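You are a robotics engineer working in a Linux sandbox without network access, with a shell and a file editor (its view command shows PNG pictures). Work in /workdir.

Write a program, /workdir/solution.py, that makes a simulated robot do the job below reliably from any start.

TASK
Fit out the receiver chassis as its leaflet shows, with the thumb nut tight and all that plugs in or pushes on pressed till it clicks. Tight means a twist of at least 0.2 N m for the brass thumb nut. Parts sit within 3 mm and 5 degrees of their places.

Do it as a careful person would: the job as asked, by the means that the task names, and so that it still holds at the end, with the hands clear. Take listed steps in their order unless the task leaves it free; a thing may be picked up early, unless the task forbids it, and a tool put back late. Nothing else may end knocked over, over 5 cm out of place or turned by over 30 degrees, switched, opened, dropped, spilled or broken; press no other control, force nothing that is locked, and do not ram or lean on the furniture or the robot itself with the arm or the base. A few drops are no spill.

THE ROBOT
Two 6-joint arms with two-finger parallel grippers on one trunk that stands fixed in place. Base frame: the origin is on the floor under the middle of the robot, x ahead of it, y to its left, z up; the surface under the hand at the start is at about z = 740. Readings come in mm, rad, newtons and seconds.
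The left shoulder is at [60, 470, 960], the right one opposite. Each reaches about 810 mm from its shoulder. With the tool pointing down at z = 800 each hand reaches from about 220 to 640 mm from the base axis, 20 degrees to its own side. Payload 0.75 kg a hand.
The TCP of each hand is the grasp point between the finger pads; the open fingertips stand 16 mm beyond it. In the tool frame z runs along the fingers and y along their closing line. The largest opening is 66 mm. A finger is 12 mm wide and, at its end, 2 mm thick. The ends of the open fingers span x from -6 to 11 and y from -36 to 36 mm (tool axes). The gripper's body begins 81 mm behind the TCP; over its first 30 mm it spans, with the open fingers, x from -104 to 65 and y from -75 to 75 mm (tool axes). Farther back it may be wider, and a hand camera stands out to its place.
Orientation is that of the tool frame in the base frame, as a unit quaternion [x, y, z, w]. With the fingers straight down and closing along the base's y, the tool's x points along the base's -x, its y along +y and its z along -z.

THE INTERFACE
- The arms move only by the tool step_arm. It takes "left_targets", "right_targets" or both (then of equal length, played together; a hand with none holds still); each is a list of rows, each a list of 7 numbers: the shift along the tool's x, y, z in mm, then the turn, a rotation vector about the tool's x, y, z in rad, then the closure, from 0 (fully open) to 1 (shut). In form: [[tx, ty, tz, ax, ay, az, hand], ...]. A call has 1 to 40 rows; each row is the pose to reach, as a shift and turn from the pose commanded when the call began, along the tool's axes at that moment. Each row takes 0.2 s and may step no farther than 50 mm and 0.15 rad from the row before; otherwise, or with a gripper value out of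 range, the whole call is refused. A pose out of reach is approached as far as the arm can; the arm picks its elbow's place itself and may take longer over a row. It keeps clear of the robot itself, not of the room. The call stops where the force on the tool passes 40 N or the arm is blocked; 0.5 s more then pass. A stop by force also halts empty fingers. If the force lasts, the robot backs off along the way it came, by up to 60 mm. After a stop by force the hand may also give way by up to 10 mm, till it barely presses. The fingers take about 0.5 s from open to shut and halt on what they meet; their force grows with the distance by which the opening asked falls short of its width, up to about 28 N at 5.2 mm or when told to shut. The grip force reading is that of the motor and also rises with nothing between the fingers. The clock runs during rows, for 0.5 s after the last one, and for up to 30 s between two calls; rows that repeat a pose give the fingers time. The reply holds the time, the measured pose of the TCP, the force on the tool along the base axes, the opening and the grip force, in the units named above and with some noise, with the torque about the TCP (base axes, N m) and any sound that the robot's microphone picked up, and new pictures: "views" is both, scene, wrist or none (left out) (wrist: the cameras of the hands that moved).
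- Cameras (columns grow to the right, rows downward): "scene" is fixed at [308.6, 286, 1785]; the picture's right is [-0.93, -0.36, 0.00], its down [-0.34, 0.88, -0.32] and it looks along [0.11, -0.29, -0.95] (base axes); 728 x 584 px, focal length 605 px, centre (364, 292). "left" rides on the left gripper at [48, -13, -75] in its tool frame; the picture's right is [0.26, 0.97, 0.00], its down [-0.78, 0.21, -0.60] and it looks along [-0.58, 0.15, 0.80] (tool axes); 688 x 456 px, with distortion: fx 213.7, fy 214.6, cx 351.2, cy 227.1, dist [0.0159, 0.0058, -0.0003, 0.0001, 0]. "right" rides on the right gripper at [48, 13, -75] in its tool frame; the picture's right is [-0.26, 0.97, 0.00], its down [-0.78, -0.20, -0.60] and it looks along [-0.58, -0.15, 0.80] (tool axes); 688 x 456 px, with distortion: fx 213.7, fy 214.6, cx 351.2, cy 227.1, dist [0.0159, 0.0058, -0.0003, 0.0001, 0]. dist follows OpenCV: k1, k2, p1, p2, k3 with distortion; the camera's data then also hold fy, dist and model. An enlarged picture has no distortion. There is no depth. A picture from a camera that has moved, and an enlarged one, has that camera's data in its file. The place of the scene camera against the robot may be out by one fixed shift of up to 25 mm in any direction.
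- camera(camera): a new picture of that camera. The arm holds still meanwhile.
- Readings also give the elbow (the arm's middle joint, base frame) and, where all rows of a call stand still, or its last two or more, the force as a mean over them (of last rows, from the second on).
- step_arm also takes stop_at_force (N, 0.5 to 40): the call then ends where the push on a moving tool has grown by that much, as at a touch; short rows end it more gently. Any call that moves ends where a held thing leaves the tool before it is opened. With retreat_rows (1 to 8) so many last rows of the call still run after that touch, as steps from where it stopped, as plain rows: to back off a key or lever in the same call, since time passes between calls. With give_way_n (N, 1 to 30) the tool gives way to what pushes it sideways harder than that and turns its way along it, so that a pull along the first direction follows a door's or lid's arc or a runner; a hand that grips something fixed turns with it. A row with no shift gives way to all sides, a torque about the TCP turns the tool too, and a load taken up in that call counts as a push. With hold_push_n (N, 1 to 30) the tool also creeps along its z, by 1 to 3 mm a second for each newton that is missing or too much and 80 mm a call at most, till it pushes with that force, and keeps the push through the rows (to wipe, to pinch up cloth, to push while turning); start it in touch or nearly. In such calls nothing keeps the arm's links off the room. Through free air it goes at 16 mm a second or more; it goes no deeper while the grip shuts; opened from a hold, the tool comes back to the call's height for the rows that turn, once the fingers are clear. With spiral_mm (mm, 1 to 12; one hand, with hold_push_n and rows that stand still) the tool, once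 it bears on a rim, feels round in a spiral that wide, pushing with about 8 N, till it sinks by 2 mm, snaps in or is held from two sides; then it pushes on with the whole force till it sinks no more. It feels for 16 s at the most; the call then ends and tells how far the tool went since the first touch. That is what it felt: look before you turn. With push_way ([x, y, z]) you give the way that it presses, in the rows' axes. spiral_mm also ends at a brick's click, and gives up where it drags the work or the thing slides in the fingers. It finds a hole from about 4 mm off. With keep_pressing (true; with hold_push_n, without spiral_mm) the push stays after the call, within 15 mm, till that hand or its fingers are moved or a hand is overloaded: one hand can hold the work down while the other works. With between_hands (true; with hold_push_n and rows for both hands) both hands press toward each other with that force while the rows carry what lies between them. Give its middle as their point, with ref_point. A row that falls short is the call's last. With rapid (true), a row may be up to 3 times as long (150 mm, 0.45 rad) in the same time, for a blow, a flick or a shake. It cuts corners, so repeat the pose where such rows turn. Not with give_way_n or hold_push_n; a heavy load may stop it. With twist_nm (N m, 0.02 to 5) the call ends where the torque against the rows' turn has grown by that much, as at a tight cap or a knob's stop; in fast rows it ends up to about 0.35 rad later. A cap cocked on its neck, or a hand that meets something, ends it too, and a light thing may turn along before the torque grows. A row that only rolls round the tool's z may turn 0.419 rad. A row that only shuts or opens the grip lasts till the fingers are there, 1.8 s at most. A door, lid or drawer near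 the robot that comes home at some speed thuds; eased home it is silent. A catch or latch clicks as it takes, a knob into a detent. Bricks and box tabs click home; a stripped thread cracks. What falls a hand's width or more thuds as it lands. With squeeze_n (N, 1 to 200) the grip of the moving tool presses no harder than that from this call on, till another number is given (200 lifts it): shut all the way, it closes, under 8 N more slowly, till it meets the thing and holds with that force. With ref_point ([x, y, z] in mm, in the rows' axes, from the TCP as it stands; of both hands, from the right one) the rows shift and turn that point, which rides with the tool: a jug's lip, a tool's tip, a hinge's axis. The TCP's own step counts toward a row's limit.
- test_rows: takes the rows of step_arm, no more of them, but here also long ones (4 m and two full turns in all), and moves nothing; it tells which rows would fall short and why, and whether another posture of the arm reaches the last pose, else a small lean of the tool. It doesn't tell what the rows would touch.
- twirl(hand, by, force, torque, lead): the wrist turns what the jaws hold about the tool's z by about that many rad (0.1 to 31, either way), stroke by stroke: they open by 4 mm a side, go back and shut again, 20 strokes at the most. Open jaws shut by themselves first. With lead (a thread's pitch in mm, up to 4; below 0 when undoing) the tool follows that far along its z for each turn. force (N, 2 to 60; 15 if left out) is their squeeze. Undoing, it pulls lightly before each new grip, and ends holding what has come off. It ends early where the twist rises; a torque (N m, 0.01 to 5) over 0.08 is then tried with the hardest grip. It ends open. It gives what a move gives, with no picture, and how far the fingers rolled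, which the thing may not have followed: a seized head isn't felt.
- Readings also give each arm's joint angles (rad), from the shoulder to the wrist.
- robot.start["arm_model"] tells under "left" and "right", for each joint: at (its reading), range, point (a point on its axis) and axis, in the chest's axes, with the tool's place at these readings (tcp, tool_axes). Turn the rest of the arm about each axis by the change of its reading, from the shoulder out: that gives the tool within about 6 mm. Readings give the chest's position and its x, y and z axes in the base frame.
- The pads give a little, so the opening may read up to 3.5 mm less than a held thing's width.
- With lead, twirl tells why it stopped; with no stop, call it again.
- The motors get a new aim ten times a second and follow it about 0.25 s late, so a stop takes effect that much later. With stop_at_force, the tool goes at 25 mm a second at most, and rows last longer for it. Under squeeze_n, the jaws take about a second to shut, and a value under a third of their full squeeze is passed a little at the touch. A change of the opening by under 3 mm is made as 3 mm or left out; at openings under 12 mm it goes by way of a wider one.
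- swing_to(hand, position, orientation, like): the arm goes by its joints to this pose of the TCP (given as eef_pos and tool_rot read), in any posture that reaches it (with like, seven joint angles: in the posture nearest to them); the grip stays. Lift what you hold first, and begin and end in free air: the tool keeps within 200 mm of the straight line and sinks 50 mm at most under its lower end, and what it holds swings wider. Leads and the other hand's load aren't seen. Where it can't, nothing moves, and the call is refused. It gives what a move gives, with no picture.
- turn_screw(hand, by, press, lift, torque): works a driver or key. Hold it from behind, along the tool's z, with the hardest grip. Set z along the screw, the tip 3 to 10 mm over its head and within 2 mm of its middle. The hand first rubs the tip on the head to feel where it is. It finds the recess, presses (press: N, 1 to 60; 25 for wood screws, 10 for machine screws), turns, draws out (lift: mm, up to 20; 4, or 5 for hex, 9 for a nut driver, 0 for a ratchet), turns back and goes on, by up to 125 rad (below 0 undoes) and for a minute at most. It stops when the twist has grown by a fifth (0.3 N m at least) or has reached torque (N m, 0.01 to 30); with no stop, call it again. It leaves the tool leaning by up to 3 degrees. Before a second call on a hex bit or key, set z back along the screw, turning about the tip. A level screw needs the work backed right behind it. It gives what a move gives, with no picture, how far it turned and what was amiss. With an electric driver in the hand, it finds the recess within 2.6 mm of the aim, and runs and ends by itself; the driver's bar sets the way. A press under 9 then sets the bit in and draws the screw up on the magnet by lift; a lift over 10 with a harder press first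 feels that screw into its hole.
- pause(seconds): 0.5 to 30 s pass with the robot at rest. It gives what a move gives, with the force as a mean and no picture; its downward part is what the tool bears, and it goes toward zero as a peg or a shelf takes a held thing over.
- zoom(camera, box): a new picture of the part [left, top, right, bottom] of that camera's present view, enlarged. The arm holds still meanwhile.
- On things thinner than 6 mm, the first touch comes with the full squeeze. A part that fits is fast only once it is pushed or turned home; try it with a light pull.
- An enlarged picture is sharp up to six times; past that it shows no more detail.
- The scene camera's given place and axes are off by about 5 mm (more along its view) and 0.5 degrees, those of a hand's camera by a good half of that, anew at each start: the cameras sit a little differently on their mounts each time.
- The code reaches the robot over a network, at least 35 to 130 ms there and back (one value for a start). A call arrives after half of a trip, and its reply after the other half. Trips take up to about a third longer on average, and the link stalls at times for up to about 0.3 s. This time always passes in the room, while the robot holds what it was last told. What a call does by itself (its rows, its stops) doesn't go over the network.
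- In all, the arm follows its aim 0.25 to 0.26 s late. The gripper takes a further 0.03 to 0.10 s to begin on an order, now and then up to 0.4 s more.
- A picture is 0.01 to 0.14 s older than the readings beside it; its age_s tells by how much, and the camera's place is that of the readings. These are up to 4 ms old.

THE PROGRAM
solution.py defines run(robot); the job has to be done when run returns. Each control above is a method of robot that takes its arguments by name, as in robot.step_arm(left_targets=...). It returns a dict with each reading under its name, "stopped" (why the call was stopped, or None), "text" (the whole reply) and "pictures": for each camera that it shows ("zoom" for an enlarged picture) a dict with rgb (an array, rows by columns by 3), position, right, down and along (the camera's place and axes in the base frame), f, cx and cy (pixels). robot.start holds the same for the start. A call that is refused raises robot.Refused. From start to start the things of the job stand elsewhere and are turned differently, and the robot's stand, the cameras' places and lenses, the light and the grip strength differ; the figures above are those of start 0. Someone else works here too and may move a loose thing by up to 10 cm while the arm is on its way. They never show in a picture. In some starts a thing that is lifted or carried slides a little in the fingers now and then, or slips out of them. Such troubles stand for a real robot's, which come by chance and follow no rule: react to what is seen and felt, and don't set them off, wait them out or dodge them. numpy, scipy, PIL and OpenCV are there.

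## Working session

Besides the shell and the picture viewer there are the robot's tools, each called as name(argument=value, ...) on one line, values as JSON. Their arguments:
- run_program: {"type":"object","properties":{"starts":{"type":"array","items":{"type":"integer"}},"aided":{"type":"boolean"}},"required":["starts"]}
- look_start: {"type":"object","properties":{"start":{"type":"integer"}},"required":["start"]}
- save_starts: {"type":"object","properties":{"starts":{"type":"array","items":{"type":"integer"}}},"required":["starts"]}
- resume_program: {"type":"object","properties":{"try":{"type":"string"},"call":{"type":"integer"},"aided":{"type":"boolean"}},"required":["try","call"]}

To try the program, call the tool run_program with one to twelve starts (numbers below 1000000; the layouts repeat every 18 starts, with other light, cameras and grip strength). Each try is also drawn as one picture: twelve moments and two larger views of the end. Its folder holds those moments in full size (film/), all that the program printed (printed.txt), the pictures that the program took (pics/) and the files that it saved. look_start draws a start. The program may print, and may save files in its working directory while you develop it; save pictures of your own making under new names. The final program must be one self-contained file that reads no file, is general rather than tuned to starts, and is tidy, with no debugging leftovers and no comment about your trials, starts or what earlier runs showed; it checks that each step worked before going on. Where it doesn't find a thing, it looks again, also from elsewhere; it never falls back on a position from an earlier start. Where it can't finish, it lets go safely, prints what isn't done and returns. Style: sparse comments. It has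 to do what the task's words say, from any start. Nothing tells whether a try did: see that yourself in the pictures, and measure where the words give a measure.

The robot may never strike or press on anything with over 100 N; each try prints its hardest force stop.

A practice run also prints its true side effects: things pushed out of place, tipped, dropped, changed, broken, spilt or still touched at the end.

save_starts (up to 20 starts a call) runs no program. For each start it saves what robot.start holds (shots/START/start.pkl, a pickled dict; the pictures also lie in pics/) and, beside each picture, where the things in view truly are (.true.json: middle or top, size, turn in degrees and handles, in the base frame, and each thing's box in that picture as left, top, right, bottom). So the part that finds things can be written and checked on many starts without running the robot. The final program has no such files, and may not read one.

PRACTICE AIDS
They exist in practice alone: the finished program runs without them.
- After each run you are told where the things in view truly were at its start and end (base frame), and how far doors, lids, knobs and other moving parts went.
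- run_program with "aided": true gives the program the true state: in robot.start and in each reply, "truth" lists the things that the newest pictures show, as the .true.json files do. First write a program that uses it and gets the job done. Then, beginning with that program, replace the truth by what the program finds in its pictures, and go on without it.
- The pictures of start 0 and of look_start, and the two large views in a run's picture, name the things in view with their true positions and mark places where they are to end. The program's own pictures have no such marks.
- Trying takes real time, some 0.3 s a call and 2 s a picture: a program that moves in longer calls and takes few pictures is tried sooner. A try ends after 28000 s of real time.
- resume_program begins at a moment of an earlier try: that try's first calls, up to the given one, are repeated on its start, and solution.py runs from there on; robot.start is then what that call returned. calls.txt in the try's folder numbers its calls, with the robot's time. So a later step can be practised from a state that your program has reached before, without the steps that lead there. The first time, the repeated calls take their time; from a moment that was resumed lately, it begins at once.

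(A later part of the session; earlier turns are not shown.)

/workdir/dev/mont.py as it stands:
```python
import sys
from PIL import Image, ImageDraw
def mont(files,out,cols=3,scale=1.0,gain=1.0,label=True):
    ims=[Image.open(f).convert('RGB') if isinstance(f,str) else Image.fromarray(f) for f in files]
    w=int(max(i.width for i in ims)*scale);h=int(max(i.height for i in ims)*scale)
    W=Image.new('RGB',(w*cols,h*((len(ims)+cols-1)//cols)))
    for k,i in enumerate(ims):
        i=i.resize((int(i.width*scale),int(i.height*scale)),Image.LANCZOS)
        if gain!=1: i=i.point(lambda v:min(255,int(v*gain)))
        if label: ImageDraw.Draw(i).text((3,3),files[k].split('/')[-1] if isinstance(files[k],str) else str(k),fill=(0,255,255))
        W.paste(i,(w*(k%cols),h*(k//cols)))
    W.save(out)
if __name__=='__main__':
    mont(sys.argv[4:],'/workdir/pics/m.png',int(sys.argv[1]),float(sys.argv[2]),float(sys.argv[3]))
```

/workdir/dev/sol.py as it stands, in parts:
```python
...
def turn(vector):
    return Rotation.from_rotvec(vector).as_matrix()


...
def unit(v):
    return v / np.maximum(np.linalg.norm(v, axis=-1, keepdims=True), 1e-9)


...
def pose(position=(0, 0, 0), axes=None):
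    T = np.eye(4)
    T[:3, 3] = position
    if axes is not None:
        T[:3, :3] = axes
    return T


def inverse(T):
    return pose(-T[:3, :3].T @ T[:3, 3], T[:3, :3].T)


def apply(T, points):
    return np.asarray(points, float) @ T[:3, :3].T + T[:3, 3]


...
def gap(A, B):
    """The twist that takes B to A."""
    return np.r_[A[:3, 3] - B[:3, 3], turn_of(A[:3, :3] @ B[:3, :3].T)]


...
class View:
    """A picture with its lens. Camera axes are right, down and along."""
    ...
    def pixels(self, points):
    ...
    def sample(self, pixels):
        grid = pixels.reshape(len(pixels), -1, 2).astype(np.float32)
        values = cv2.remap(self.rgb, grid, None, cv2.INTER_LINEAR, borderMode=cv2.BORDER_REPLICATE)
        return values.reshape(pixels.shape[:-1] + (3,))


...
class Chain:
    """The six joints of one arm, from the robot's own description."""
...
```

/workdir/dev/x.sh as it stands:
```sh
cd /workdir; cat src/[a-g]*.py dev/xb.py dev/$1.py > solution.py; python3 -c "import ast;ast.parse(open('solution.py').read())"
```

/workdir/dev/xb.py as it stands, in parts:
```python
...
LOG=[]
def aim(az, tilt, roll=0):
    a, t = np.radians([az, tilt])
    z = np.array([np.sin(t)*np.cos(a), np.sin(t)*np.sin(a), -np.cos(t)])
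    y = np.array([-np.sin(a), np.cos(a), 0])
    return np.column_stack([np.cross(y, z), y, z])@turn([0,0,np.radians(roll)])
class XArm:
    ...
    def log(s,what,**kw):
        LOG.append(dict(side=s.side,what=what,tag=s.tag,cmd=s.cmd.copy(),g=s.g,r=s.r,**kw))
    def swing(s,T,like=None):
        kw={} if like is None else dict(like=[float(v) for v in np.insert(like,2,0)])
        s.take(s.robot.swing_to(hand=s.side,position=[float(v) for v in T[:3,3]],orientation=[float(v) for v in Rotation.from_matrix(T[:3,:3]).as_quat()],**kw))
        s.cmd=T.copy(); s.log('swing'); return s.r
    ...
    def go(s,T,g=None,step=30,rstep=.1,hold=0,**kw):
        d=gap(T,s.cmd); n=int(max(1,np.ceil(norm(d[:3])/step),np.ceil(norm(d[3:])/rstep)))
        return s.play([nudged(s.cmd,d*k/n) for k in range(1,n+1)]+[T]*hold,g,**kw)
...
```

```bash
cd /workdir && cat > dev/k3.py <<'EOF'
import sys; sys.path.insert(0,'/workdir/dev')
from sol import *
import pickle
np.set_printoptions(precision=1,suppress=True,linewidth=200)
s=pickle.load(open('/workdir/shots/0/start.pkl','rb'))
L=pickle.load(open('/workdir/runs/009_start0/log.pkl','rb'))
C=Chain(s,'left')
prev=None
A=turn([0,0,np.radians(-40)])
for e in L:
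    if e['side']!='left': continue
    r=e['r']; T=pose(r['left_eef_pos'],Rotation.from_quat(r['left_tool_rot']).as_matrix())
    g=gap(T,e['cmd']); g=np.r_[g[:3]@A,g[3:]@A*1000]
    if prev is not None and e['tag'] in sys.argv[1:]:
        f=lambda v:' '.join('%5.1f'%x for x in v)
        print('dc',f((e['cmd'][:3,3]-prev[1][:3,3])@A),'| d',f((T[:3,3]-prev[0][:3,3])@A),'| err',f(g),'| F',f(np.array(r['left_ft_force'])@A))
    prev=T,e['cmd']
EOF
python3 dev/k3.py ramp | sed -n 5,50p
```

```text
dc  -1.1  -2.3   0.4 | d  -1.9  -1.0  -3.1 | err  -3.7   4.6 -23.2   3.2  36.7   0.3 | F   5.3  -0.4  -1.7
dc  -1.1  -2.3   0.4 | d  -1.2  -1.9  -0.6 | err  -3.8   5.0 -24.2   3.9  38.9  -0.6 | F   7.0   0.5  -0.4
dc  -1.1  -2.3   0.4 | d  -1.4  -3.5  -0.8 | err  -4.0   3.8 -25.3   3.1  43.2   0.8 | F   3.8  -0.5  -0.9
dc  -1.1  -2.3   0.4 | d  -1.1  -1.5   0.9 | err  -4.0   4.6 -24.8   4.6  41.1   1.6 | F   9.4  -0.0  -1.9
dc  -1.1  -2.3   0.4 | d  -1.0  -2.5  -0.5 | err  -3.9   4.4 -25.7   2.3  42.3   3.8 | F   8.2   0.1  -2.2
dc  -1.1  -2.3   0.4 | d  -1.3  -1.5   0.4 | err  -4.0   5.3 -25.7   4.4  40.3   2.8 | F   8.0   0.6  -0.8
dc  -1.1  -2.3   0.4 | d  -1.5  -2.6   0.2 | err  -4.4   5.0 -25.9   3.0  44.4   5.9 | F   7.9  -0.1  -0.3
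dc  -1.1  -2.3   0.4 | d  -0.7  -3.2   0.2 | err  -3.9   4.1 -26.1   5.6  42.5   3.1 | F   5.1  -0.4  -1.8
dc  -1.2  -2.3   0.4 | d  -0.9  -3.0   1.0 | err  -3.7   3.4 -25.5   6.3  42.6   4.3 | F   8.7   0.1  -1.5
dc  -1.2  -2.3   0.4 | d  -0.7  -1.1   1.1 | err  -3.2   4.6 -24.8   2.3  38.4   3.6 | F   8.5   0.0  -0.6
dc  -1.2  -2.3   0.4 | d  -1.6  -3.1   0.2 | err  -3.7   3.8 -25.0   3.6  38.1   2.3 | F   8.0  -0.3  -0.7
dc  -1.2  -2.3   0.4 | d  -1.7  -1.1  -0.7 | err  -4.2   5.0 -26.1   8.0  46.2   3.1 | F   5.0  -0.0  -1.3
dc   1.2   2.3  -0.4 | d  -0.1  -0.5   0.3 | err  -5.5   2.2 -25.4  -0.7  49.9   2.1 | F   1.4   0.3  -1.6
dc   1.2   2.3  -0.4 | d   0.2   0.3   0.1 | err  -6.4   0.2 -24.9  -2.0  50.2   3.4 | F   0.4   0.3  -1.6
dc   1.2   2.3  -0.4 | d   0.4   0.0   0.4 | err  -7.2  -2.0 -24.1  -6.3  52.9   3.0 | F  -2.8   0.5  -0.7
dc   1.2   2.3  -0.4 | d   1.4   1.7   0.9 | err  -6.9  -2.6 -22.8  -5.0  47.4   2.5 | F  -2.2   0.4  -0.3
dc   1.1   2.3  -0.4 | d   1.8   2.0   2.8 | err  -6.3  -2.9 -19.6  -5.9  42.5   0.6 | F  -5.4   0.0  -1.3
dc   1.1   2.3  -0.4 | d   1.1   1.0   1.6 | err  -6.3  -4.1 -17.6  -2.6  44.3  -0.7 | F  -5.5  -0.7  -1.0
dc   1.1   2.3  -0.4 | d   0.7   4.0   0.7 | err  -6.7  -2.5 -16.5  -4.4  41.7  -2.2 | F  -6.5  -0.4  -0.2
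dc   1.1   2.3  -0.4 | d   1.6   2.3   1.2 | err  -6.2  -2.5 -14.9  -6.0  36.6  -2.3 | F  -6.0   0.0   0.5
dc   1.1   2.3  -0.4 | d   0.7   1.4   0.4 | err  -6.7  -3.5 -14.1  -2.5  37.9  -4.2 | F  -8.0   0.1   0.3
dc   1.1   2.3  -0.4 | d   2.7   3.0   0.9 | err  -5.0  -2.8 -12.9  -5.1  26.1  -6.5 | F  -2.9  -0.2   1.3
dc   1.1   2.3  -0.4 | d   0.5   2.5  -1.3 | err  -5.6  -2.6 -13.8  -6.8  32.3  -5.5 | F  -6.5  -0.4   0.5
dc   1.1   2.3  -0.4 | d   0.5   2.7  -0.7 | err  -6.1  -2.3 -14.1   3.4  30.0  -3.3 | F  -7.5   0.4   0.7
dc   1.1   2.3  -0.4 | d   0.7   1.9  -0.7 | err  -6.5  -2.7 -14.4  -2.0  35.4  -2.6 | F  -7.3   0.0  -0.5
dc   1.0   2.3  -0.4 | d   2.8   2.2  -0.2 | err  -4.7  -2.8 -14.2   0.9  34.4  -0.6 | F  -8.8  -0.4  -0.1
dc   1.0   2.3  -0.4 | d   1.0   1.3  -0.7 | err  -4.8  -3.8 -14.5  -0.5  35.9  -2.0 | F  -7.0  -0.1   0.6
dc   1.0   2.3  -0.4 | d   3.1   2.1   1.7 | err  -2.7  -4.1 -12.4  -2.5  20.3  -2.3 | F   1.9  -0.2   2.3
dc   1.0   2.3  -0.4 | d   0.1   3.0   0.1 | err  -3.7  -3.4 -11.9   0.2  23.3  -4.4 | F  -4.4   0.1  -0.2
dc   1.0   2.4  -0.4 | d  -0.4   2.2  -2.3 | err  -5.1  -3.5 -13.8  -2.4  31.7  -2.8 | F  -5.8   0.1   0.9
dc   1.0   2.4  -0.4 | d   1.2   2.2  -0.7 | err  -4.9  -3.7 -14.1  -7.1  34.6  -2.5 | F  -7.9  -0.6   0.1
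dc   1.0   2.4  -0.4 | d   1.0   1.8   0.7 | err  -4.9  -4.3 -13.1  -7.3  32.4  -3.5 | F  -4.0   0.1   0.3
dc   1.0   2.4  -0.4 | d   0.8   2.8  -1.4 | err  -5.1  -3.9 -14.1  -8.1  32.0  -4.7 | F  -6.2  -0.7   0.5
dc   1.0   2.4  -0.4 | d   0.5   2.7  -0.9 | err  -5.5  -3.6 -14.6  -6.2  33.2  -2.2 | F  -6.7  -0.7   0.5
dc   0.9   2.4  -0.4 | d   0.6   2.3  -0.3 | err  -5.9  -3.7 -14.5  -7.1  32.8  -3.4 | F  -7.0  -0.2   0.1
dc   0.9   2.4  -0.4 | d   1.0   1.0   0.5 | err  -5.8  -5.1 -13.6  -6.2  35.0  -6.0 | F  -6.3  -0.7   0.4
dc   0.9   2.4  -0.4 | d   0.5   2.8  -0.6 | err  -6.2  -4.6 -13.8   1.3  35.5  -6.4 | F  -6.7   0.2  -0.3
dc   0.9   2.4  -0.4 | d   1.7   4.5  -0.6 | err  -5.4  -2.5 -14.1  -3.3  32.2  -0.2 | F  -3.8   0.2   0.3
dc   0.9   2.4  -0.4 | d   0.6   1.8  -0.2 | err  -5.7  -3.1 -13.9  -4.9  35.5  -3.5 | F  -7.0  -0.9   0.1
dc   0.9   2.4  -0.4 | d   0.6   1.6  -0.9 | err  -6.0  -3.9 -14.4  -7.3  37.1  -2.4 | F  -7.5  -0.8   1.0
dc  -0.9  -2.4   0.4 | d   0.6   0.7   0.4 | err  -4.5  -0.9 -14.4   3.2  31.7  -3.6 | F  -1.3  -0.7   0.1
dc  -0.9  -2.4   0.4 | d  -0.4  -0.5  -0.5 | err  -3.9   1.0 -15.3   2.3  31.6  -3.0 | F  -2.5   0.1  -0.3
dc  -0.9  -2.4   0.4 | d  -0.5  -0.8  -0.3 | err  -3.5   2.6 -15.9   3.2  32.1  -1.9 | F  -3.0  -0.4  -0.1
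dc  -0.9  -2.4   0.4 | d  -0.8  -1.3  -0.9 | err  -3.4   3.7 -17.2   5.0  30.2  -1.2 | F   2.8   0.8  -0.3
dc  -0.9  -2.4   0.4 | d  -1.7  -2.7  -3.5 | err  -4.1   3.3 -21.1   5.0  33.0   0.5 | F   5.1   0.3   0.0
dc  -0.9  -2.4   0.4 | d  -0.2  -2.6  -0.2 | err  -3.3   3.1 -21.7   1.0  33.8   2.1 | F   5.6   1.0  -0.5
```

```bash
cd /workdir && cat > dev/e4.py <<'EOF'
def main(robot):
    L,R=XArm(robot,'left'),XArm(robot,'right')
    R.go(pose([280,-480,1080],aim(0,0)))
    R.swing(pose([130,-720,1060],aim(-75,0)))
    s=robot.start['pictures']['scene']; v=View(s)
    p=np.array([450,130,1200.])
    los=unit(p-s['position']); z=unit(np.array([1,-.9,0])); z=unit(z-los*(z@los)); x=los
    R0=np.column_stack([x,np.cross(z,x),z])
    def snap(c,half):
        u,w=v.pixels(apply(inverse(v.given),c))
        z=robot.zoom(camera='scene',box=[u-half,w-half*.8,u+half,w+half*.8]); LOG.append(dict(side=None,r=z))
    for roll,gs in ((0,(0,.5,1)),(90,(0,)),(180,(0,1)),(-90,(0,))):
        T=pose(p,R0@turn([0,0,np.radians(roll)])); L.swing(T)
        for g in gs:
            L.go(T,g,hold=4,views='wrist'); print(roll,g,L.r['left_opening'],L.r['left_grasp_force'],gap(L.T,T))
            snap(apply(L.T,[0,0,-70]),150); snap(apply(L.T,[0,0,-20]),61)
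    L.swing(pose([400,150,1000],aim(-40,20)))
    for g in np.linspace(0,1,11):
        L.go(L.cmd,g,hold=3,views='wrist'); print(g,L.r['left_opening'],L.r['left_grasp_force'])
EOF
sh dev/x.sh e4
```

```text
(no output)
```

run_program(starts=[0])

```text
start 0: the program crashed; ended at 5 s after 3 calls; force stops 0; side effects: none; picture: runs/010_start0/film.png
truly, at the start (base frame, mm): ring transformer middle [380.0, 247.0, 754.0], turned -77.0 degrees; clamping plate middle [361.0, 328.0, 746.0], turned -119.0 degrees; brass thumb nut middle [405.0, 131.0, 747.0], turned -73.0 degrees; small black knob middle [395.0, -87.0, 749.0], turned -129.0 degrees; small black knob middle [368.0, -219.0, 749.0], turned -116.0 degrees; brown tuning knob middle [398.0, -280.0, 749.0], turned -107.0 degrees; cream voltage plug middle [450.0, 277.0, 758.0], turned -56.0 degrees; red coil middle [518.0, -191.0, 769.0], turned -52.0 degrees; yellow coil middle [577.0, -276.0, 769.0], turned -33.0 degrees; green coil middle [496.0, -270.0, 769.0], turned 38.0 degrees; copper coil can middle [577.0, -201.0, 775.0], turned 66.0 degrees; copper coil can middle [587.0, 350.0, 775.0], turned 85.0 degrees; big blue capacitor middle [577.0, 241.0, 778.0], turned 127.0 degrees; short clear tube middle [642.0, 248.0, 778.0], turned 168.0 degrees; short clear tube middle [644.0, -218.0, 778.0], turned -155.0 degrees; silver screening can middle [704.0, -206.0, 781.0], turned -94.0 degrees
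truly, at the end (base frame, mm): ring transformer middle [380.0, 247.0, 754.0], turned -77.0 degrees; clamping plate middle [361.0, 328.0, 746.0], turned -119.0 degrees; brass thumb nut middle [405.0, 131.0, 747.0], turned -73.0 degrees; small black knob middle [395.0, -87.0, 749.0], turned -129.0 degrees; small black knob middle [368.0, -219.0, 749.0], turned -116.0 degrees; brown tuning knob middle [398.0, -280.0, 749.0], turned -107.0 degrees; cream voltage plug middle [450.0, 277.0, 758.0], turned -56.0 degrees; red coil middle [518.0, -191.0, 769.0], turned -52.0 degrees; yellow coil middle [577.0, -276.0, 769.0], turned -33.0 degrees; green coil middle [496.0, -270.0, 769.0], turned 38.0 degrees; copper coil can middle [577.0, -201.0, 775.0], turned 66.0 degrees; copper coil can middle [587.0, 350.0, 775.0], turned 85.0 degrees; big blue capacitor middle [577.0, 241.0, 778.0], turned 127.0 degrees; short clear tube middle [642.0, 248.0, 778.0], turned 168.0 degrees; short clear tube middle [644.0, -218.0, 778.0], turned -155.0 degrees; silver screening can middle [704.0, -206.0, 781.0], turned -94.0 degrees
Traceback (most recent call last):
  File "solution.py", line 689, in run
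    try: main(robot)
         ~~~~^^^^^^^
  File "solution.py", line 703, in main
    T=pose(p,R0@turn([0,0,np.radians(roll)])); L.swing(T)
                                               ~~~~~~~^^^
  File "solution.py", line 672, in swing
    s.take(s.robot.swing_to(hand=s.side,position=[float(v) for v in T[:3,3]],orientation=[float(v) for v in Rotation.from_matrix(T[:3,:3]).as_quat()],**kw))
           ~~~~~~~~~~~~~~~~^^^^^^^^^^^^^^^^^^^^^^^^^^^^^^^^^^^^^^^^^^^^^^^^^^^^^^^^^^^^^^^^^^^^^^^^^^^^^^^^^^^^^^^^^^^^^^^^^^^^^^^^^^^^^^^^^^^^^^^^^^^^^^^^
Refused: it found no way there; nothing moved
```

```bash
cd /workdir && sed -i 's/L.swing(T)$/L.go(T)/; s/L.swing(pose(\[400,150,1000\],aim(-40,20)))/L.go(pose(p,R0)); L.go(pose([400,150,1000],aim(-40,20)))/; s/((0,(0,.5,1)),(90,(0,)),(180,(0,1)),(-90,(0,)))/((0,(0,.5,1)),(90,(0,)),(165,(0,1)),(45,(0,)),(-90,(0,)))/; s/p=np.array(\[450,130,1200.\])/p=np.array([500,70,1200.])/' dev/e4.py && sh dev/x.sh e4
```

```text
(no output)
```

run_program(starts=[0])

```text
start 0: the program ran to its end; ended at 64 s after 44 calls; force stops 0; side effects: none; picture: runs/011_start0/film.png
truly, at the start (base frame, mm): ring transformer middle [380.0, 247.0, 754.0], turned -77.0 degrees; clamping plate middle [361.0, 328.0, 746.0], turned -119.0 degrees; brass thumb nut middle [405.0, 131.0, 747.0], turned -73.0 degrees; small black knob middle [395.0, -87.0, 749.0], turned -129.0 degrees; small black knob middle [368.0, -219.0, 749.0], turned -116.0 degrees; brown tuning knob middle [398.0, -280.0, 749.0], turned -107.0 degrees; cream voltage plug middle [450.0, 277.0, 758.0], turned -56.0 degrees; red coil middle [518.0, -191.0, 769.0], turned -52.0 degrees; yellow coil middle [577.0, -276.0, 769.0], turned -33.0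 degrees; green coil middle [496.0, -270.0, 769.0], turned 38.0 degrees; copper coil can middle [577.0, -201.0, 775.0], turned 66.0 degrees; copper coil can middle [587.0, 350.0, 775.0], turned 85.0 degrees; big blue capacitor middle [577.0, 241.0, 778.0], turned 127.0 degrees; short clear tube middle [642.0, 248.0, 778.0], turned 168.0 degrees; short clear tube middle [644.0, -218.0, 778.0], turned -155.0 degrees; silver screening can middle [704.0, -206.0, 781.0], turned -94.0 degrees
truly, at the end (base frame, mm): ring transformer middle [380.0, 247.0, 754.0], turned -77.0 degrees; clamping plate middle [361.0, 328.0, 746.0], turned -119.0 degrees; small black knob middle [395.0, -87.0, 749.0], turned -129.0 degrees; small black knob middle [368.0, -219.0, 749.0], turned -116.0 degrees; brown tuning knob middle [398.0, -280.0, 749.0], turned -107.0 degrees; cream voltage plug middle [450.0, 277.0, 758.0], turned -56.0 degrees; red coil middle [518.0, -191.0, 769.0], turned -52.0 degrees; yellow coil middle [577.0, -276.0, 769.0], turned -33.0 degrees; green coil middle [496.0, -270.0, 769.0], turned 38.0 degrees; copper coil can middle [577.0, -201.0, 775.0], turned 66.0 degrees; copper coil can middle [587.0, 350.0, 775.0], turned 85.0 degrees; big blue capacitor middle [577.0, 241.0, 778.0], turned 127.0 degrees; short clear tube middle [642.0, 248.0, 778.0], turned 168.0 degrees; short clear tube middle [644.0, -218.0, 778.0], turned -155.0 degrees; silver screening can middle [704.0, -206.0, 781.0], turned -94.0 degrees; silver screening can middle [728.0, -302.0, 781.0], turned -96.0 degrees
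0 0 66.1 0.1 [-13.2     0.8   -12.3     0.055   0.12    0.031]
0 0.5 32.9 0.2 [-13.1     1.1   -11.7     0.049   0.122   0.027]
0 1 0.0 21.9 [-12.8     1.3   -11.4     0.048   0.121   0.028]
90 0 65.8 0.2 [-11.7     1.4   -11.9     0.046   0.122   0.033]
165 0 65.8 0.0 [-11.1     1.9   -11.1     0.043   0.123   0.034]
165 1 0.0 21.9 [-11.3     1.5   -10.4     0.044   0.116   0.036]
45 0 65.8 0.1 [-10.8     0.8   -12.8     0.053   0.123   0.036]
-90 0 65.8 0.1 [ -9.6     2.7   -12.      1.161  -0.798   0.63 ]
0.0 65.8 0.0
0.1 59.8 0.0
0.2 52.8 0.0
0.30000000000000004 45.8 0.1
0.4 39.9 0.0
0.5 32.9 0.1
0.6000000000000001 26.9 0.0
0.7000000000000001 19.9 0.1
0.8 12.9 0.1
0.9 5.6 0.0
1.0 0.0 22.0
```

```bash
cd /workdir && ls runs/011_start0/pics/*zoom.png | tr '\n' ' '; python3 dev/mont.py 3 0.85 2.2 $(ls runs/011_start0/pics/*zoom.png | sed -n '1p;2p;6p;7p;8p;9p;10p;13p;14p')
```

```text
runs/011_start0/pics/007_zoom.png runs/011_start0/pics/008_zoom.png runs/011_start0/pics/010_zoom.png runs/011_start0/pics/011_zoom.png runs/011_start0/pics/013_zoom.png runs/011_start0/pics/014_zoom.png runs/011_start0/pics/018_zoom.png runs/011_start0/pics/019_zoom.png runs/011_start0/pics/023_zoom.png runs/011_start0/pics/024_zoom.png runs/011_start0/pics/026_zoom.png runs/011_start0/pics/027_zoom.png runs/011_start0/pics/031_zoom.png runs/011_start0/pics/032_zoom.png runs/011_start0/pics/036_zoom.png runs/011_start0/pics/037_zoom.png 
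```

View /workdir/pics/m.png

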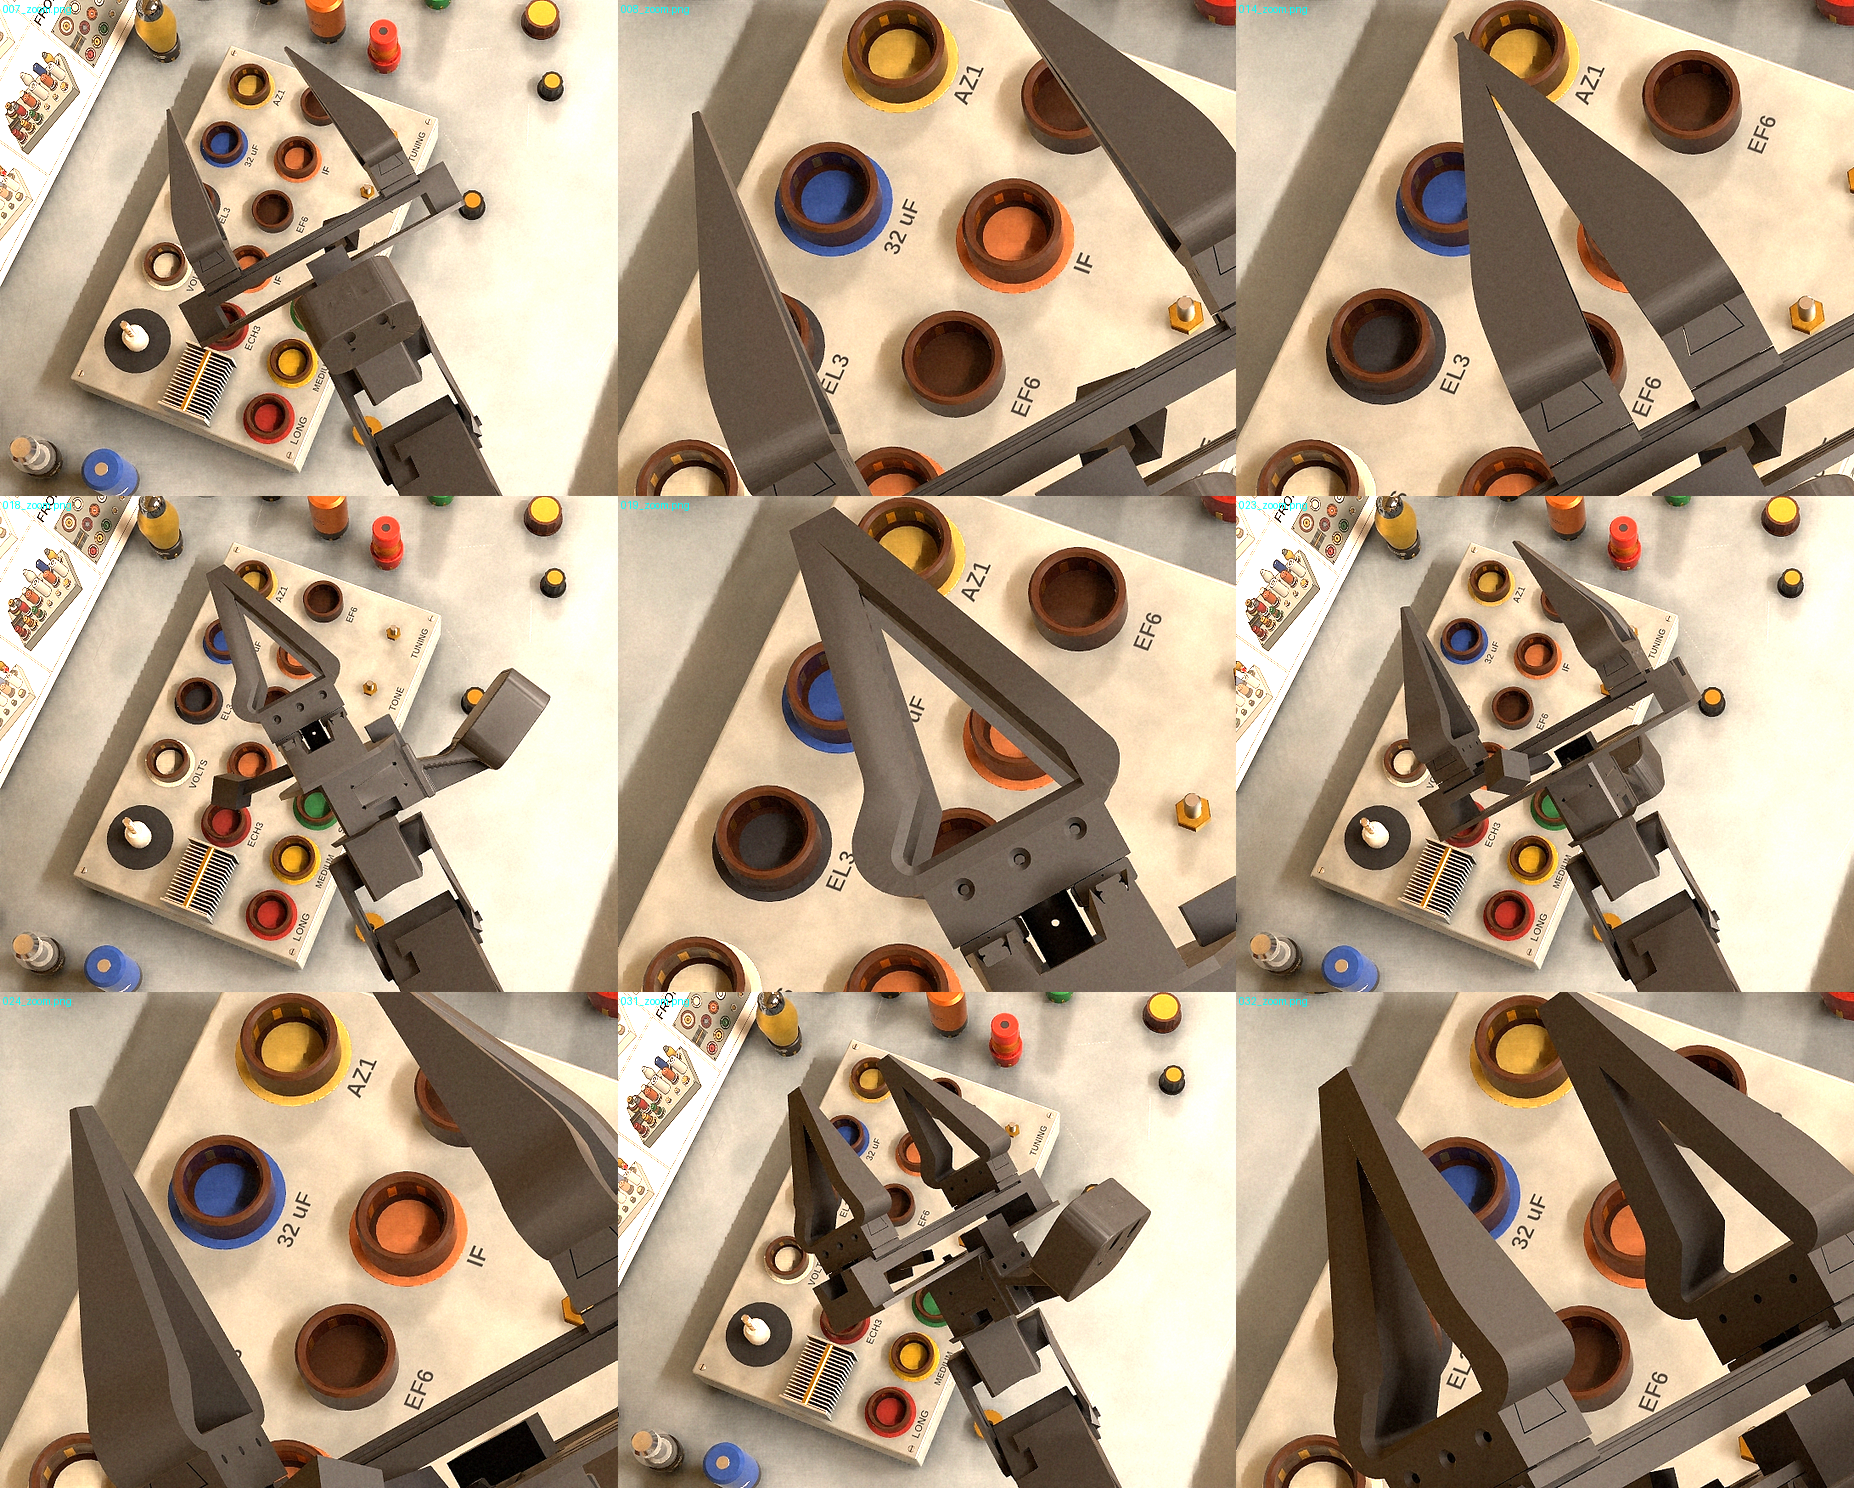

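```bash
cd /workdir && cat > dev/g1.py <<'EOF'
import sys; sys.path.insert(0,'/workdir/dev')
from mfit import *
from mont import mont
L=pickle.load(open('/workdir/runs/011_start0/log.pkl','rb'))
Z=[e['r'] for e in L if e['side'] is None]
cam,ch,F=pickle.load(open('/workdir/dev/scene0.pkl','rb'))
ims=[];last=None;k=0
for e in L:
    if e['side']=='left': last=e['r']
    if e['side'] is None:
        v=View(e['r']['pictures']['zoom']); T=pose(last['left_eef_pos'],Rotation.from_quat(last['left_tool_rot']).as_matrix())
        if k in (0,4,6):
            res=.3
            a,z=np.meshgrid(np.arange(-120,100,res),np.arange(40,-230,-res))
            P=np.stack([a*0,a,z],-1) if k<6 else np.stack([a,a*0,z],-1)
            px=v.pixels(apply(inverse(v.given)@T,P)); im=np.clip(v.sample(px)*2.2,0,255).astype(np.uint8)
            for g in range(-120,100,20): cv2.line(im,(int((g+120)/res),0),(int((g+120)/res),2000),(0,0,255) if g else (255,0,0),1); cv2.putText(im,str(g),(int((g+120)/res)+2,25),0,.4,(0,0,255))
            for g in range(40,-230,-20): cv2.line(im,(0,int((40-g)/res)),(2000,int((40-g)/res)),(0,0,255) if g else (255,0,0),1); cv2.putText(im,str(g),(2,int((40-g)/res)-2),0,.4,(0,0,255))
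            ims.append(im); print(apply(inverse(T),v.given[:3,3]))
        k+=1
mont(ims,'/workdir/pics/m.png',3,.9)
EOF
python3 dev/g1.py
```

```text
[-656.01082171   -3.56380901  -66.86307695]
[-655.3053714    -8.40154419  -64.74020601]
[ -9.22926754 655.99825352 -64.93051673]
```

View /workdir/pics/m.png

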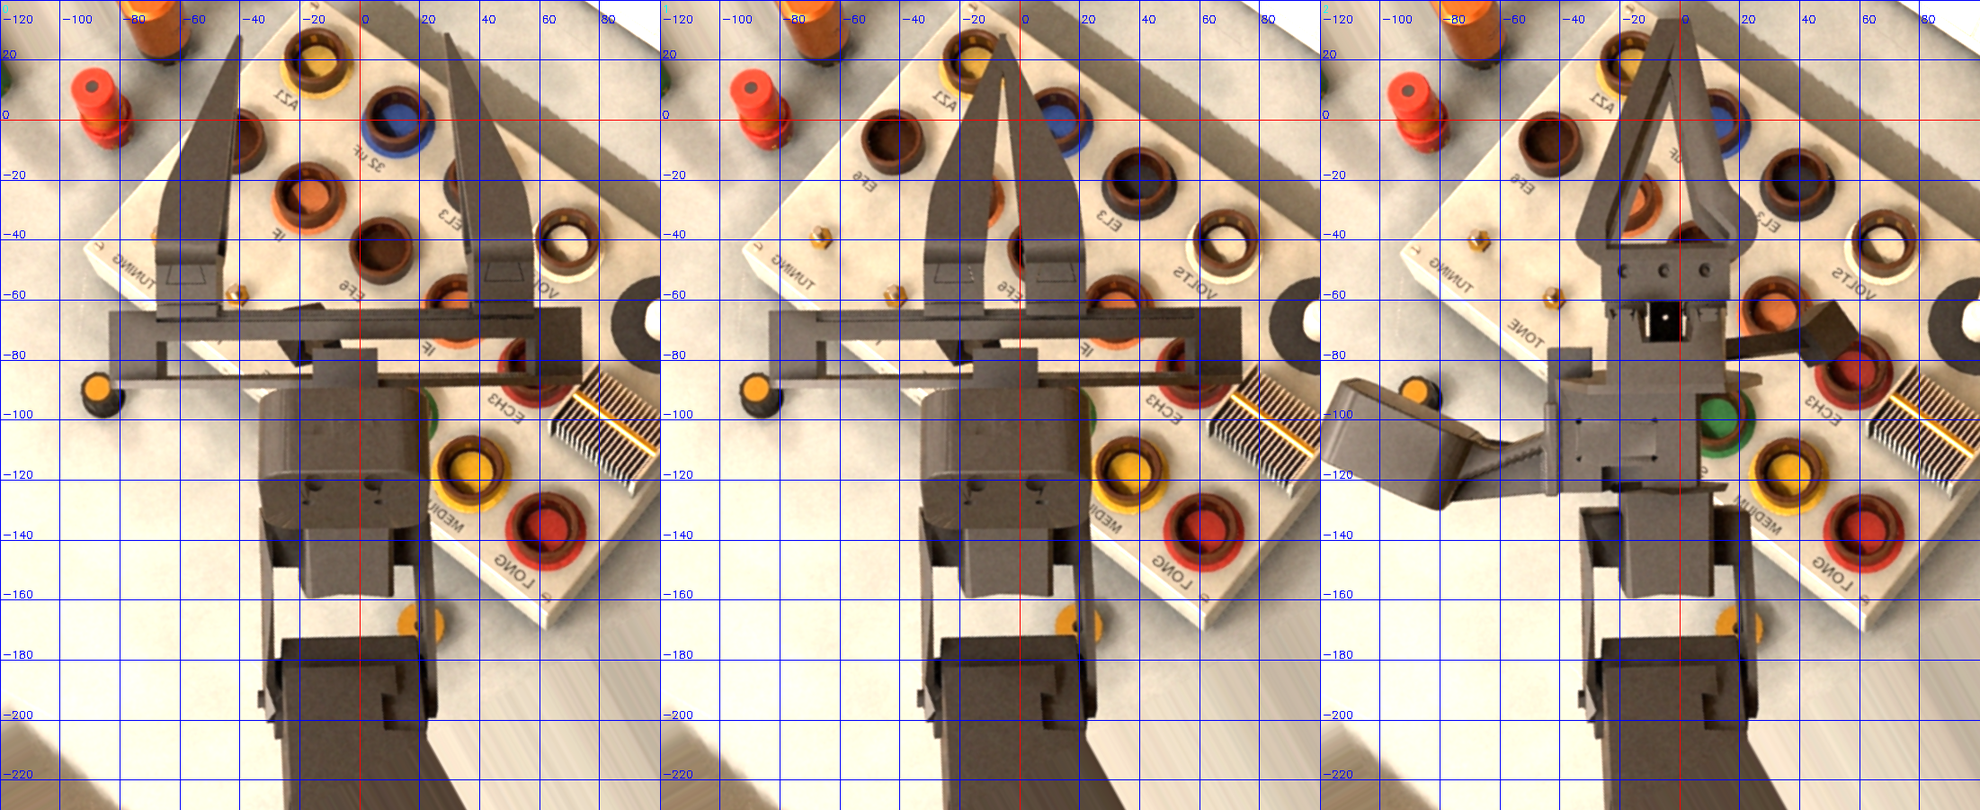

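```bash
cd /workdir
ls runs/011_start0/pics/*left.png | tail -11 | tr '\n' ' '; python3 - <<'EOF'
import sys; sys.path.insert(0,'/workdir/dev')
from mfit import *
from mont import mont
fs=sorted(glob.glob('/workdir/runs/011_start0/pics/*left.png'))[-11:]
ims=[]
for k in (0,4,7,10):
    im=np.array(Image.open(fs[k]).convert('RGB')); im=(255*(im/255.)**.55).astype(np.uint8)
    im=cv2.resize(im[130:456,120:580],None,fx=2,fy=2,interpolation=cv2.INTER_CUBIC)
    ims.append(im)
mont(ims,'/workdir/pics/m.png',2,1)
EOF
```

```text
runs/011_start0/pics/041_left.png runs/011_start0/pics/042_left.png runs/011_start0/pics/043_left.png runs/011_start0/pics/044_left.png runs/011_start0/pics/046_left.png runs/011_start0/pics/047_left.png runs/011_start0/pics/048_left.png runs/011_start0/pics/049_left.png runs/011_start0/pics/051_left.png runs/011_start0/pics/052_left.png runs/011_start0/pics/053_left.png 
```

View /workdir/pics/m.png

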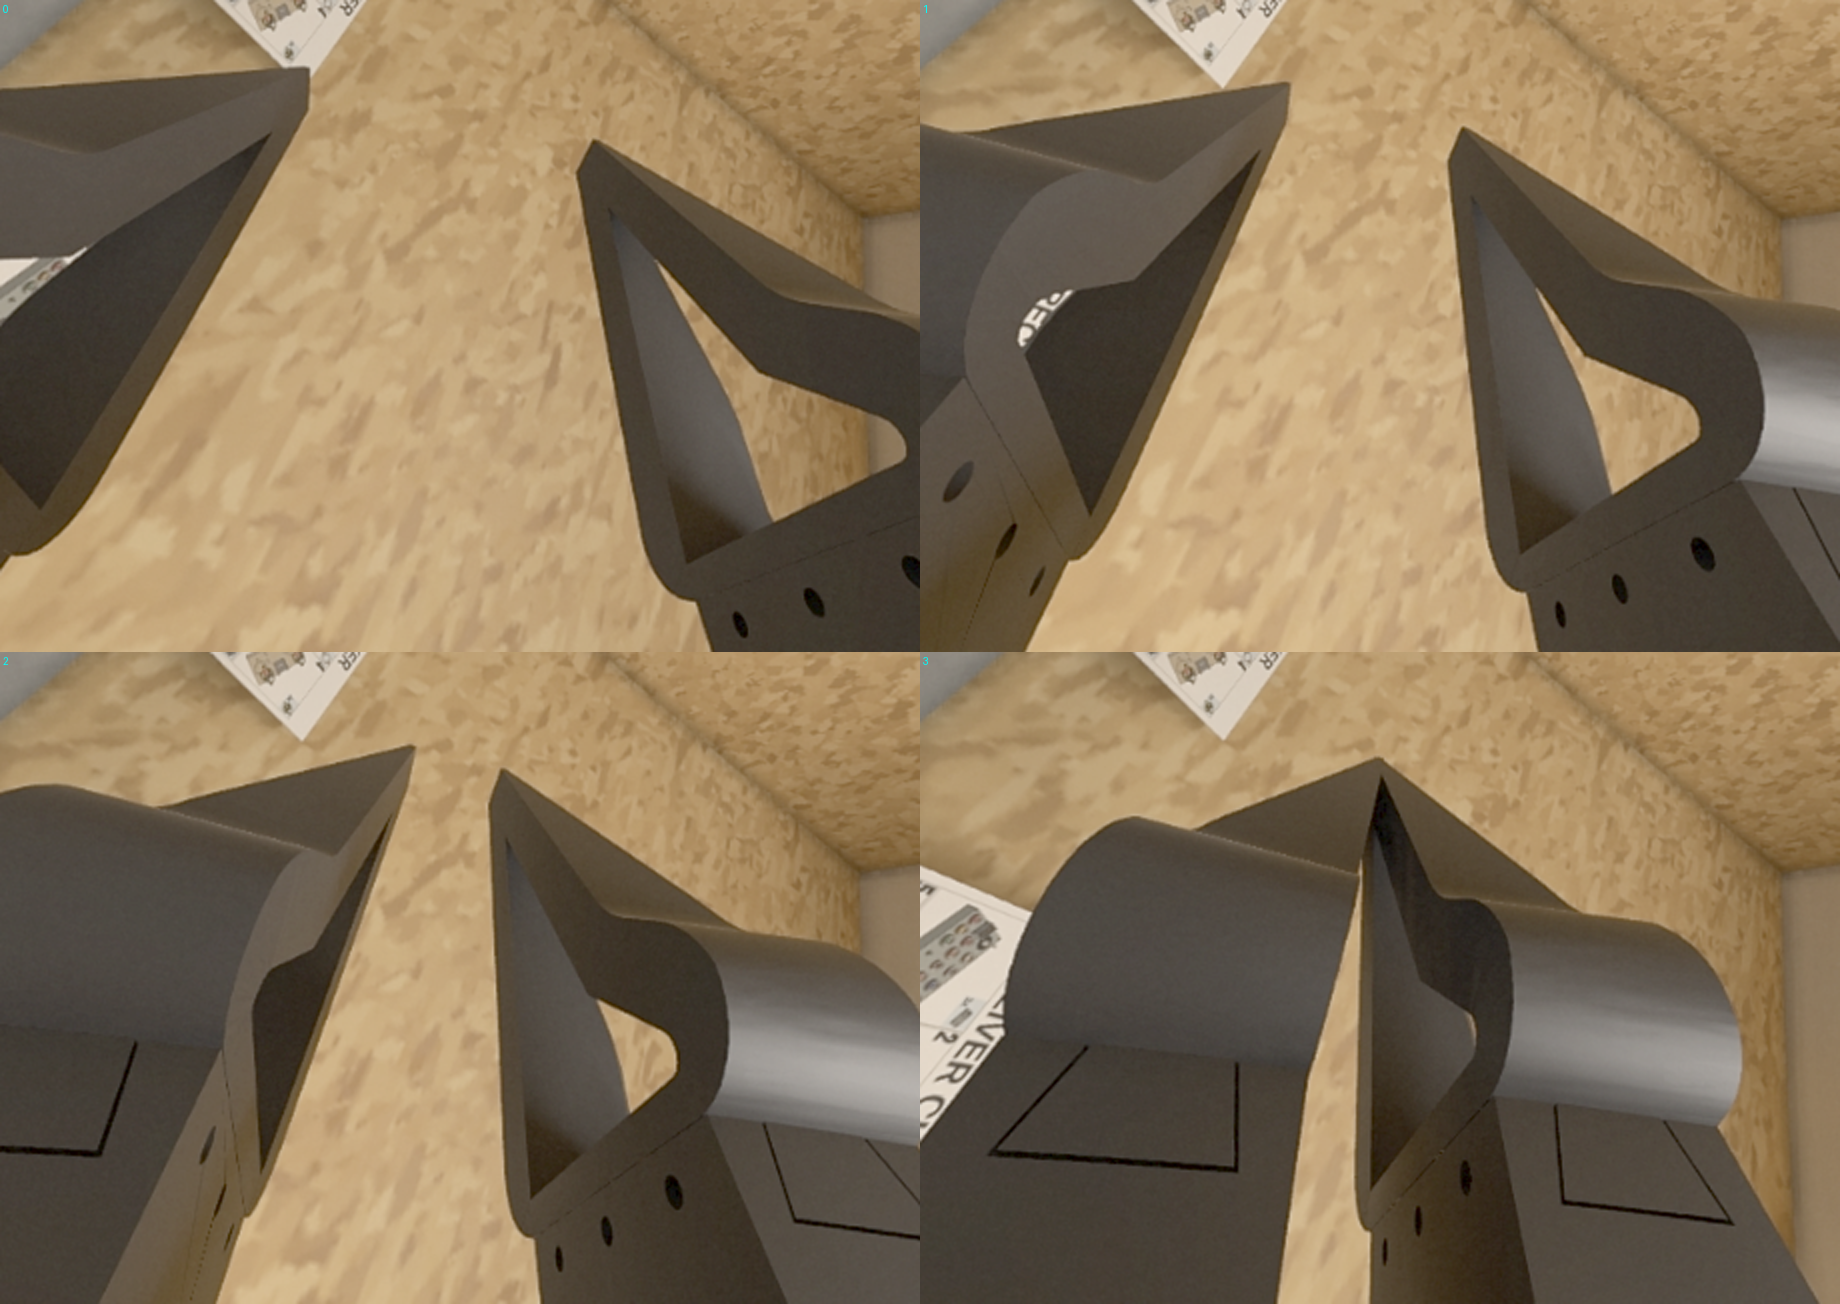

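```bash
cd /workdir && cat > dev/g2.py <<'EOF'
import sys; sys.path.insert(0,'/workdir/dev')
from mfit import *
from mont import mont
np.set_printoptions(precision=2,suppress=True,linewidth=200)
ims=[]
for n in range(18):
    s=pickle.load(open(f'/workdir/shots/{n}/start.pkl','rb'))
    out=[]
    for side in ('left','right'):
        v=View(s['pictures'][side]); T=pose(s[side+'_eef_pos'],Rotation.from_quat(s[side+'_tool_rot']).as_matrix())
        M=inverse(T)@v.given
        out.append(f"{M[:3,3].round(1)} {M[:3,2]} f{v.f[0]:.0f} {v.size} k{v.dist[0]:.3f}")
    ims.append(s['pictures']['left' if n%2 else 'right']['rgb'])
    print(n,*out,Chain(s,'left').shoulder.round())
mont(ims,'/workdir/pics/m.png',5,.55,1.3)
EOF
python3 dev/g2.py
```

```text
0 [ 47.9 -12.7 -75.2] [-0.58  0.15  0.8 ] f214 [688 456] k0.016 [ 47.8  13.4 -74. ] [-0.58 -0.15  0.8 ] f214 [688 456] k0.016 [ 60. 470. 960.]
1 [ 47.4 -13.  -75.3] [-0.58  0.15  0.8 ] f214 [688 456] k0.016 [ 47.8  13.2 -74.3] [-0.58 -0.15  0.8 ] f214 [688 456] k0.016 [ 60. 470. 960.]
2 [ 48.1 -12.6 -75.1] [-0.58  0.15  0.8 ] f214 [688 456] k0.016 [ 48.5  13.1 -73.7] [-0.58 -0.15  0.8 ] f214 [688 456] k0.016 [ 60. 470. 960.]
3 [ 48.1 -12.  -75.2] [-0.58  0.15  0.8 ] f214 [688 456] k0.016 [ 48.2  13.  -73.9] [-0.58 -0.15  0.8 ] f214 [688 456] k0.016 [ 60. 470. 960.]
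4 [ 48.  -12.7 -75.2] [-0.57  0.15  0.8 ] f214 [688 456] k0.016 [ 47.9  13.  -74. ] [-0.58 -0.15  0.8 ] f214 [688 456] k0.016 [ 60. 470. 960.]
5 [ 48.1 -13.1 -75.1] [-0.58  0.15  0.8 ] f214 [688 456] k0.016 [ 47.6  12.4 -73.8] [-0.58 -0.15  0.8 ] f214 [688 456] k0.016 [ 60. 470. 960.]
6 [ 48.2 -12.4 -74.9] [-0.58  0.15  0.8 ] f214 [688 456] k0.016 [ 48.5  13.1 -73.9] [-0.58 -0.15  0.8 ] f214 [688 456] k0.016 [ 60. 470. 960.]
7 [ 47.8 -12.9 -75.1] [-0.58  0.15  0.8 ] f214 [688 456] k0.016 [ 47.9  13.4 -74.1] [-0.58 -0.15  0.8 ] f214 [688 456] k0.016 [ 60. 470. 960.]
8 [ 47.6 -12.7 -75. ] [-0.58  0.15  0.8 ] f214 [688 456] k0.016 [ 48.   13.5 -73.6] [-0.58 -0.15  0.8 ] f214 [688 456] k0.016 [ 60. 470. 960.]
9 [ 48.2 -13.2 -75.3] [-0.58  0.15  0.8 ] f214 [688 456] k0.016 [ 47.7  12.1 -74.1] [-0.58 -0.15  0.8 ] f214 [688 456] k0.016 [ 60. 470. 960.]
10 [ 48.3 -12.9 -75.2] [-0.58  0.15  0.8 ] f214 [688 456] k0.016 [ 47.7  12.  -74.3] [-0.58 -0.15  0.8 ] f214 [688 456] k0.016 [ 60. 470. 960.]
11 [ 48.2 -12.9 -75.1] [-0.58  0.15  0.8 ] f214 [688 456] k0.016 [ 48.   12.7 -74.2] [-0.58 -0.15  0.8 ] f214 [688 456] k0.016 [ 60. 470. 960.]
12 [ 48.1 -12.2 -75.1] [-0.58  0.15  0.8 ] f214 [688 456] k0.016 [ 48.   13.5 -73.9] [-0.58 -0.15  0.8 ] f214 [688 456] k0.016 [ 60. 470. 960.]
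13 [ 47.9 -12.6 -75.2] [-0.58  0.15  0.8 ] f214 [688 456] k0.016 [ 47.8  12.9 -74.1] [-0.58 -0.15  0.8 ] f214 [688 456] k0.016 [ 60. 470. 960.]
14 [ 47.7 -12.8 -75.3] [-0.58  0.15  0.8 ] f214 [688 456] k0.016 [ 47.8  13.5 -73.7] [-0.58 -0.15  0.8 ] f214 [688 456] k0.016 [ 60. 470. 960.]
15 [ 48.  -12.1 -75.2] [-0.58  0.15  0.8 ] f214 [688 456] k0.016 [ 48.4  13.3 -73.9] [-0.58 -0.15  0.8 ] f214 [688 456] k0.016 [ 60. 470. 960.]
16 [ 47.8 -13.2 -75.3] [-0.58  0.15  0.8 ] f214 [688 456] k0.016 [ 47.7  13.1 -73.7] [-0.58 -0.15  0.8 ] f214 [688 456] k0.016 [ 60. 470. 960.]
17 [ 48.6 -12.6 -75.1] [-0.58  0.15  0.8 ] f214 [688 456] k0.016 [ 48.7  12.6 -73.9] [-0.58 -0.15  0.8 ] f214 [688 456] k0.016 [ 60. 470. 960.]
```

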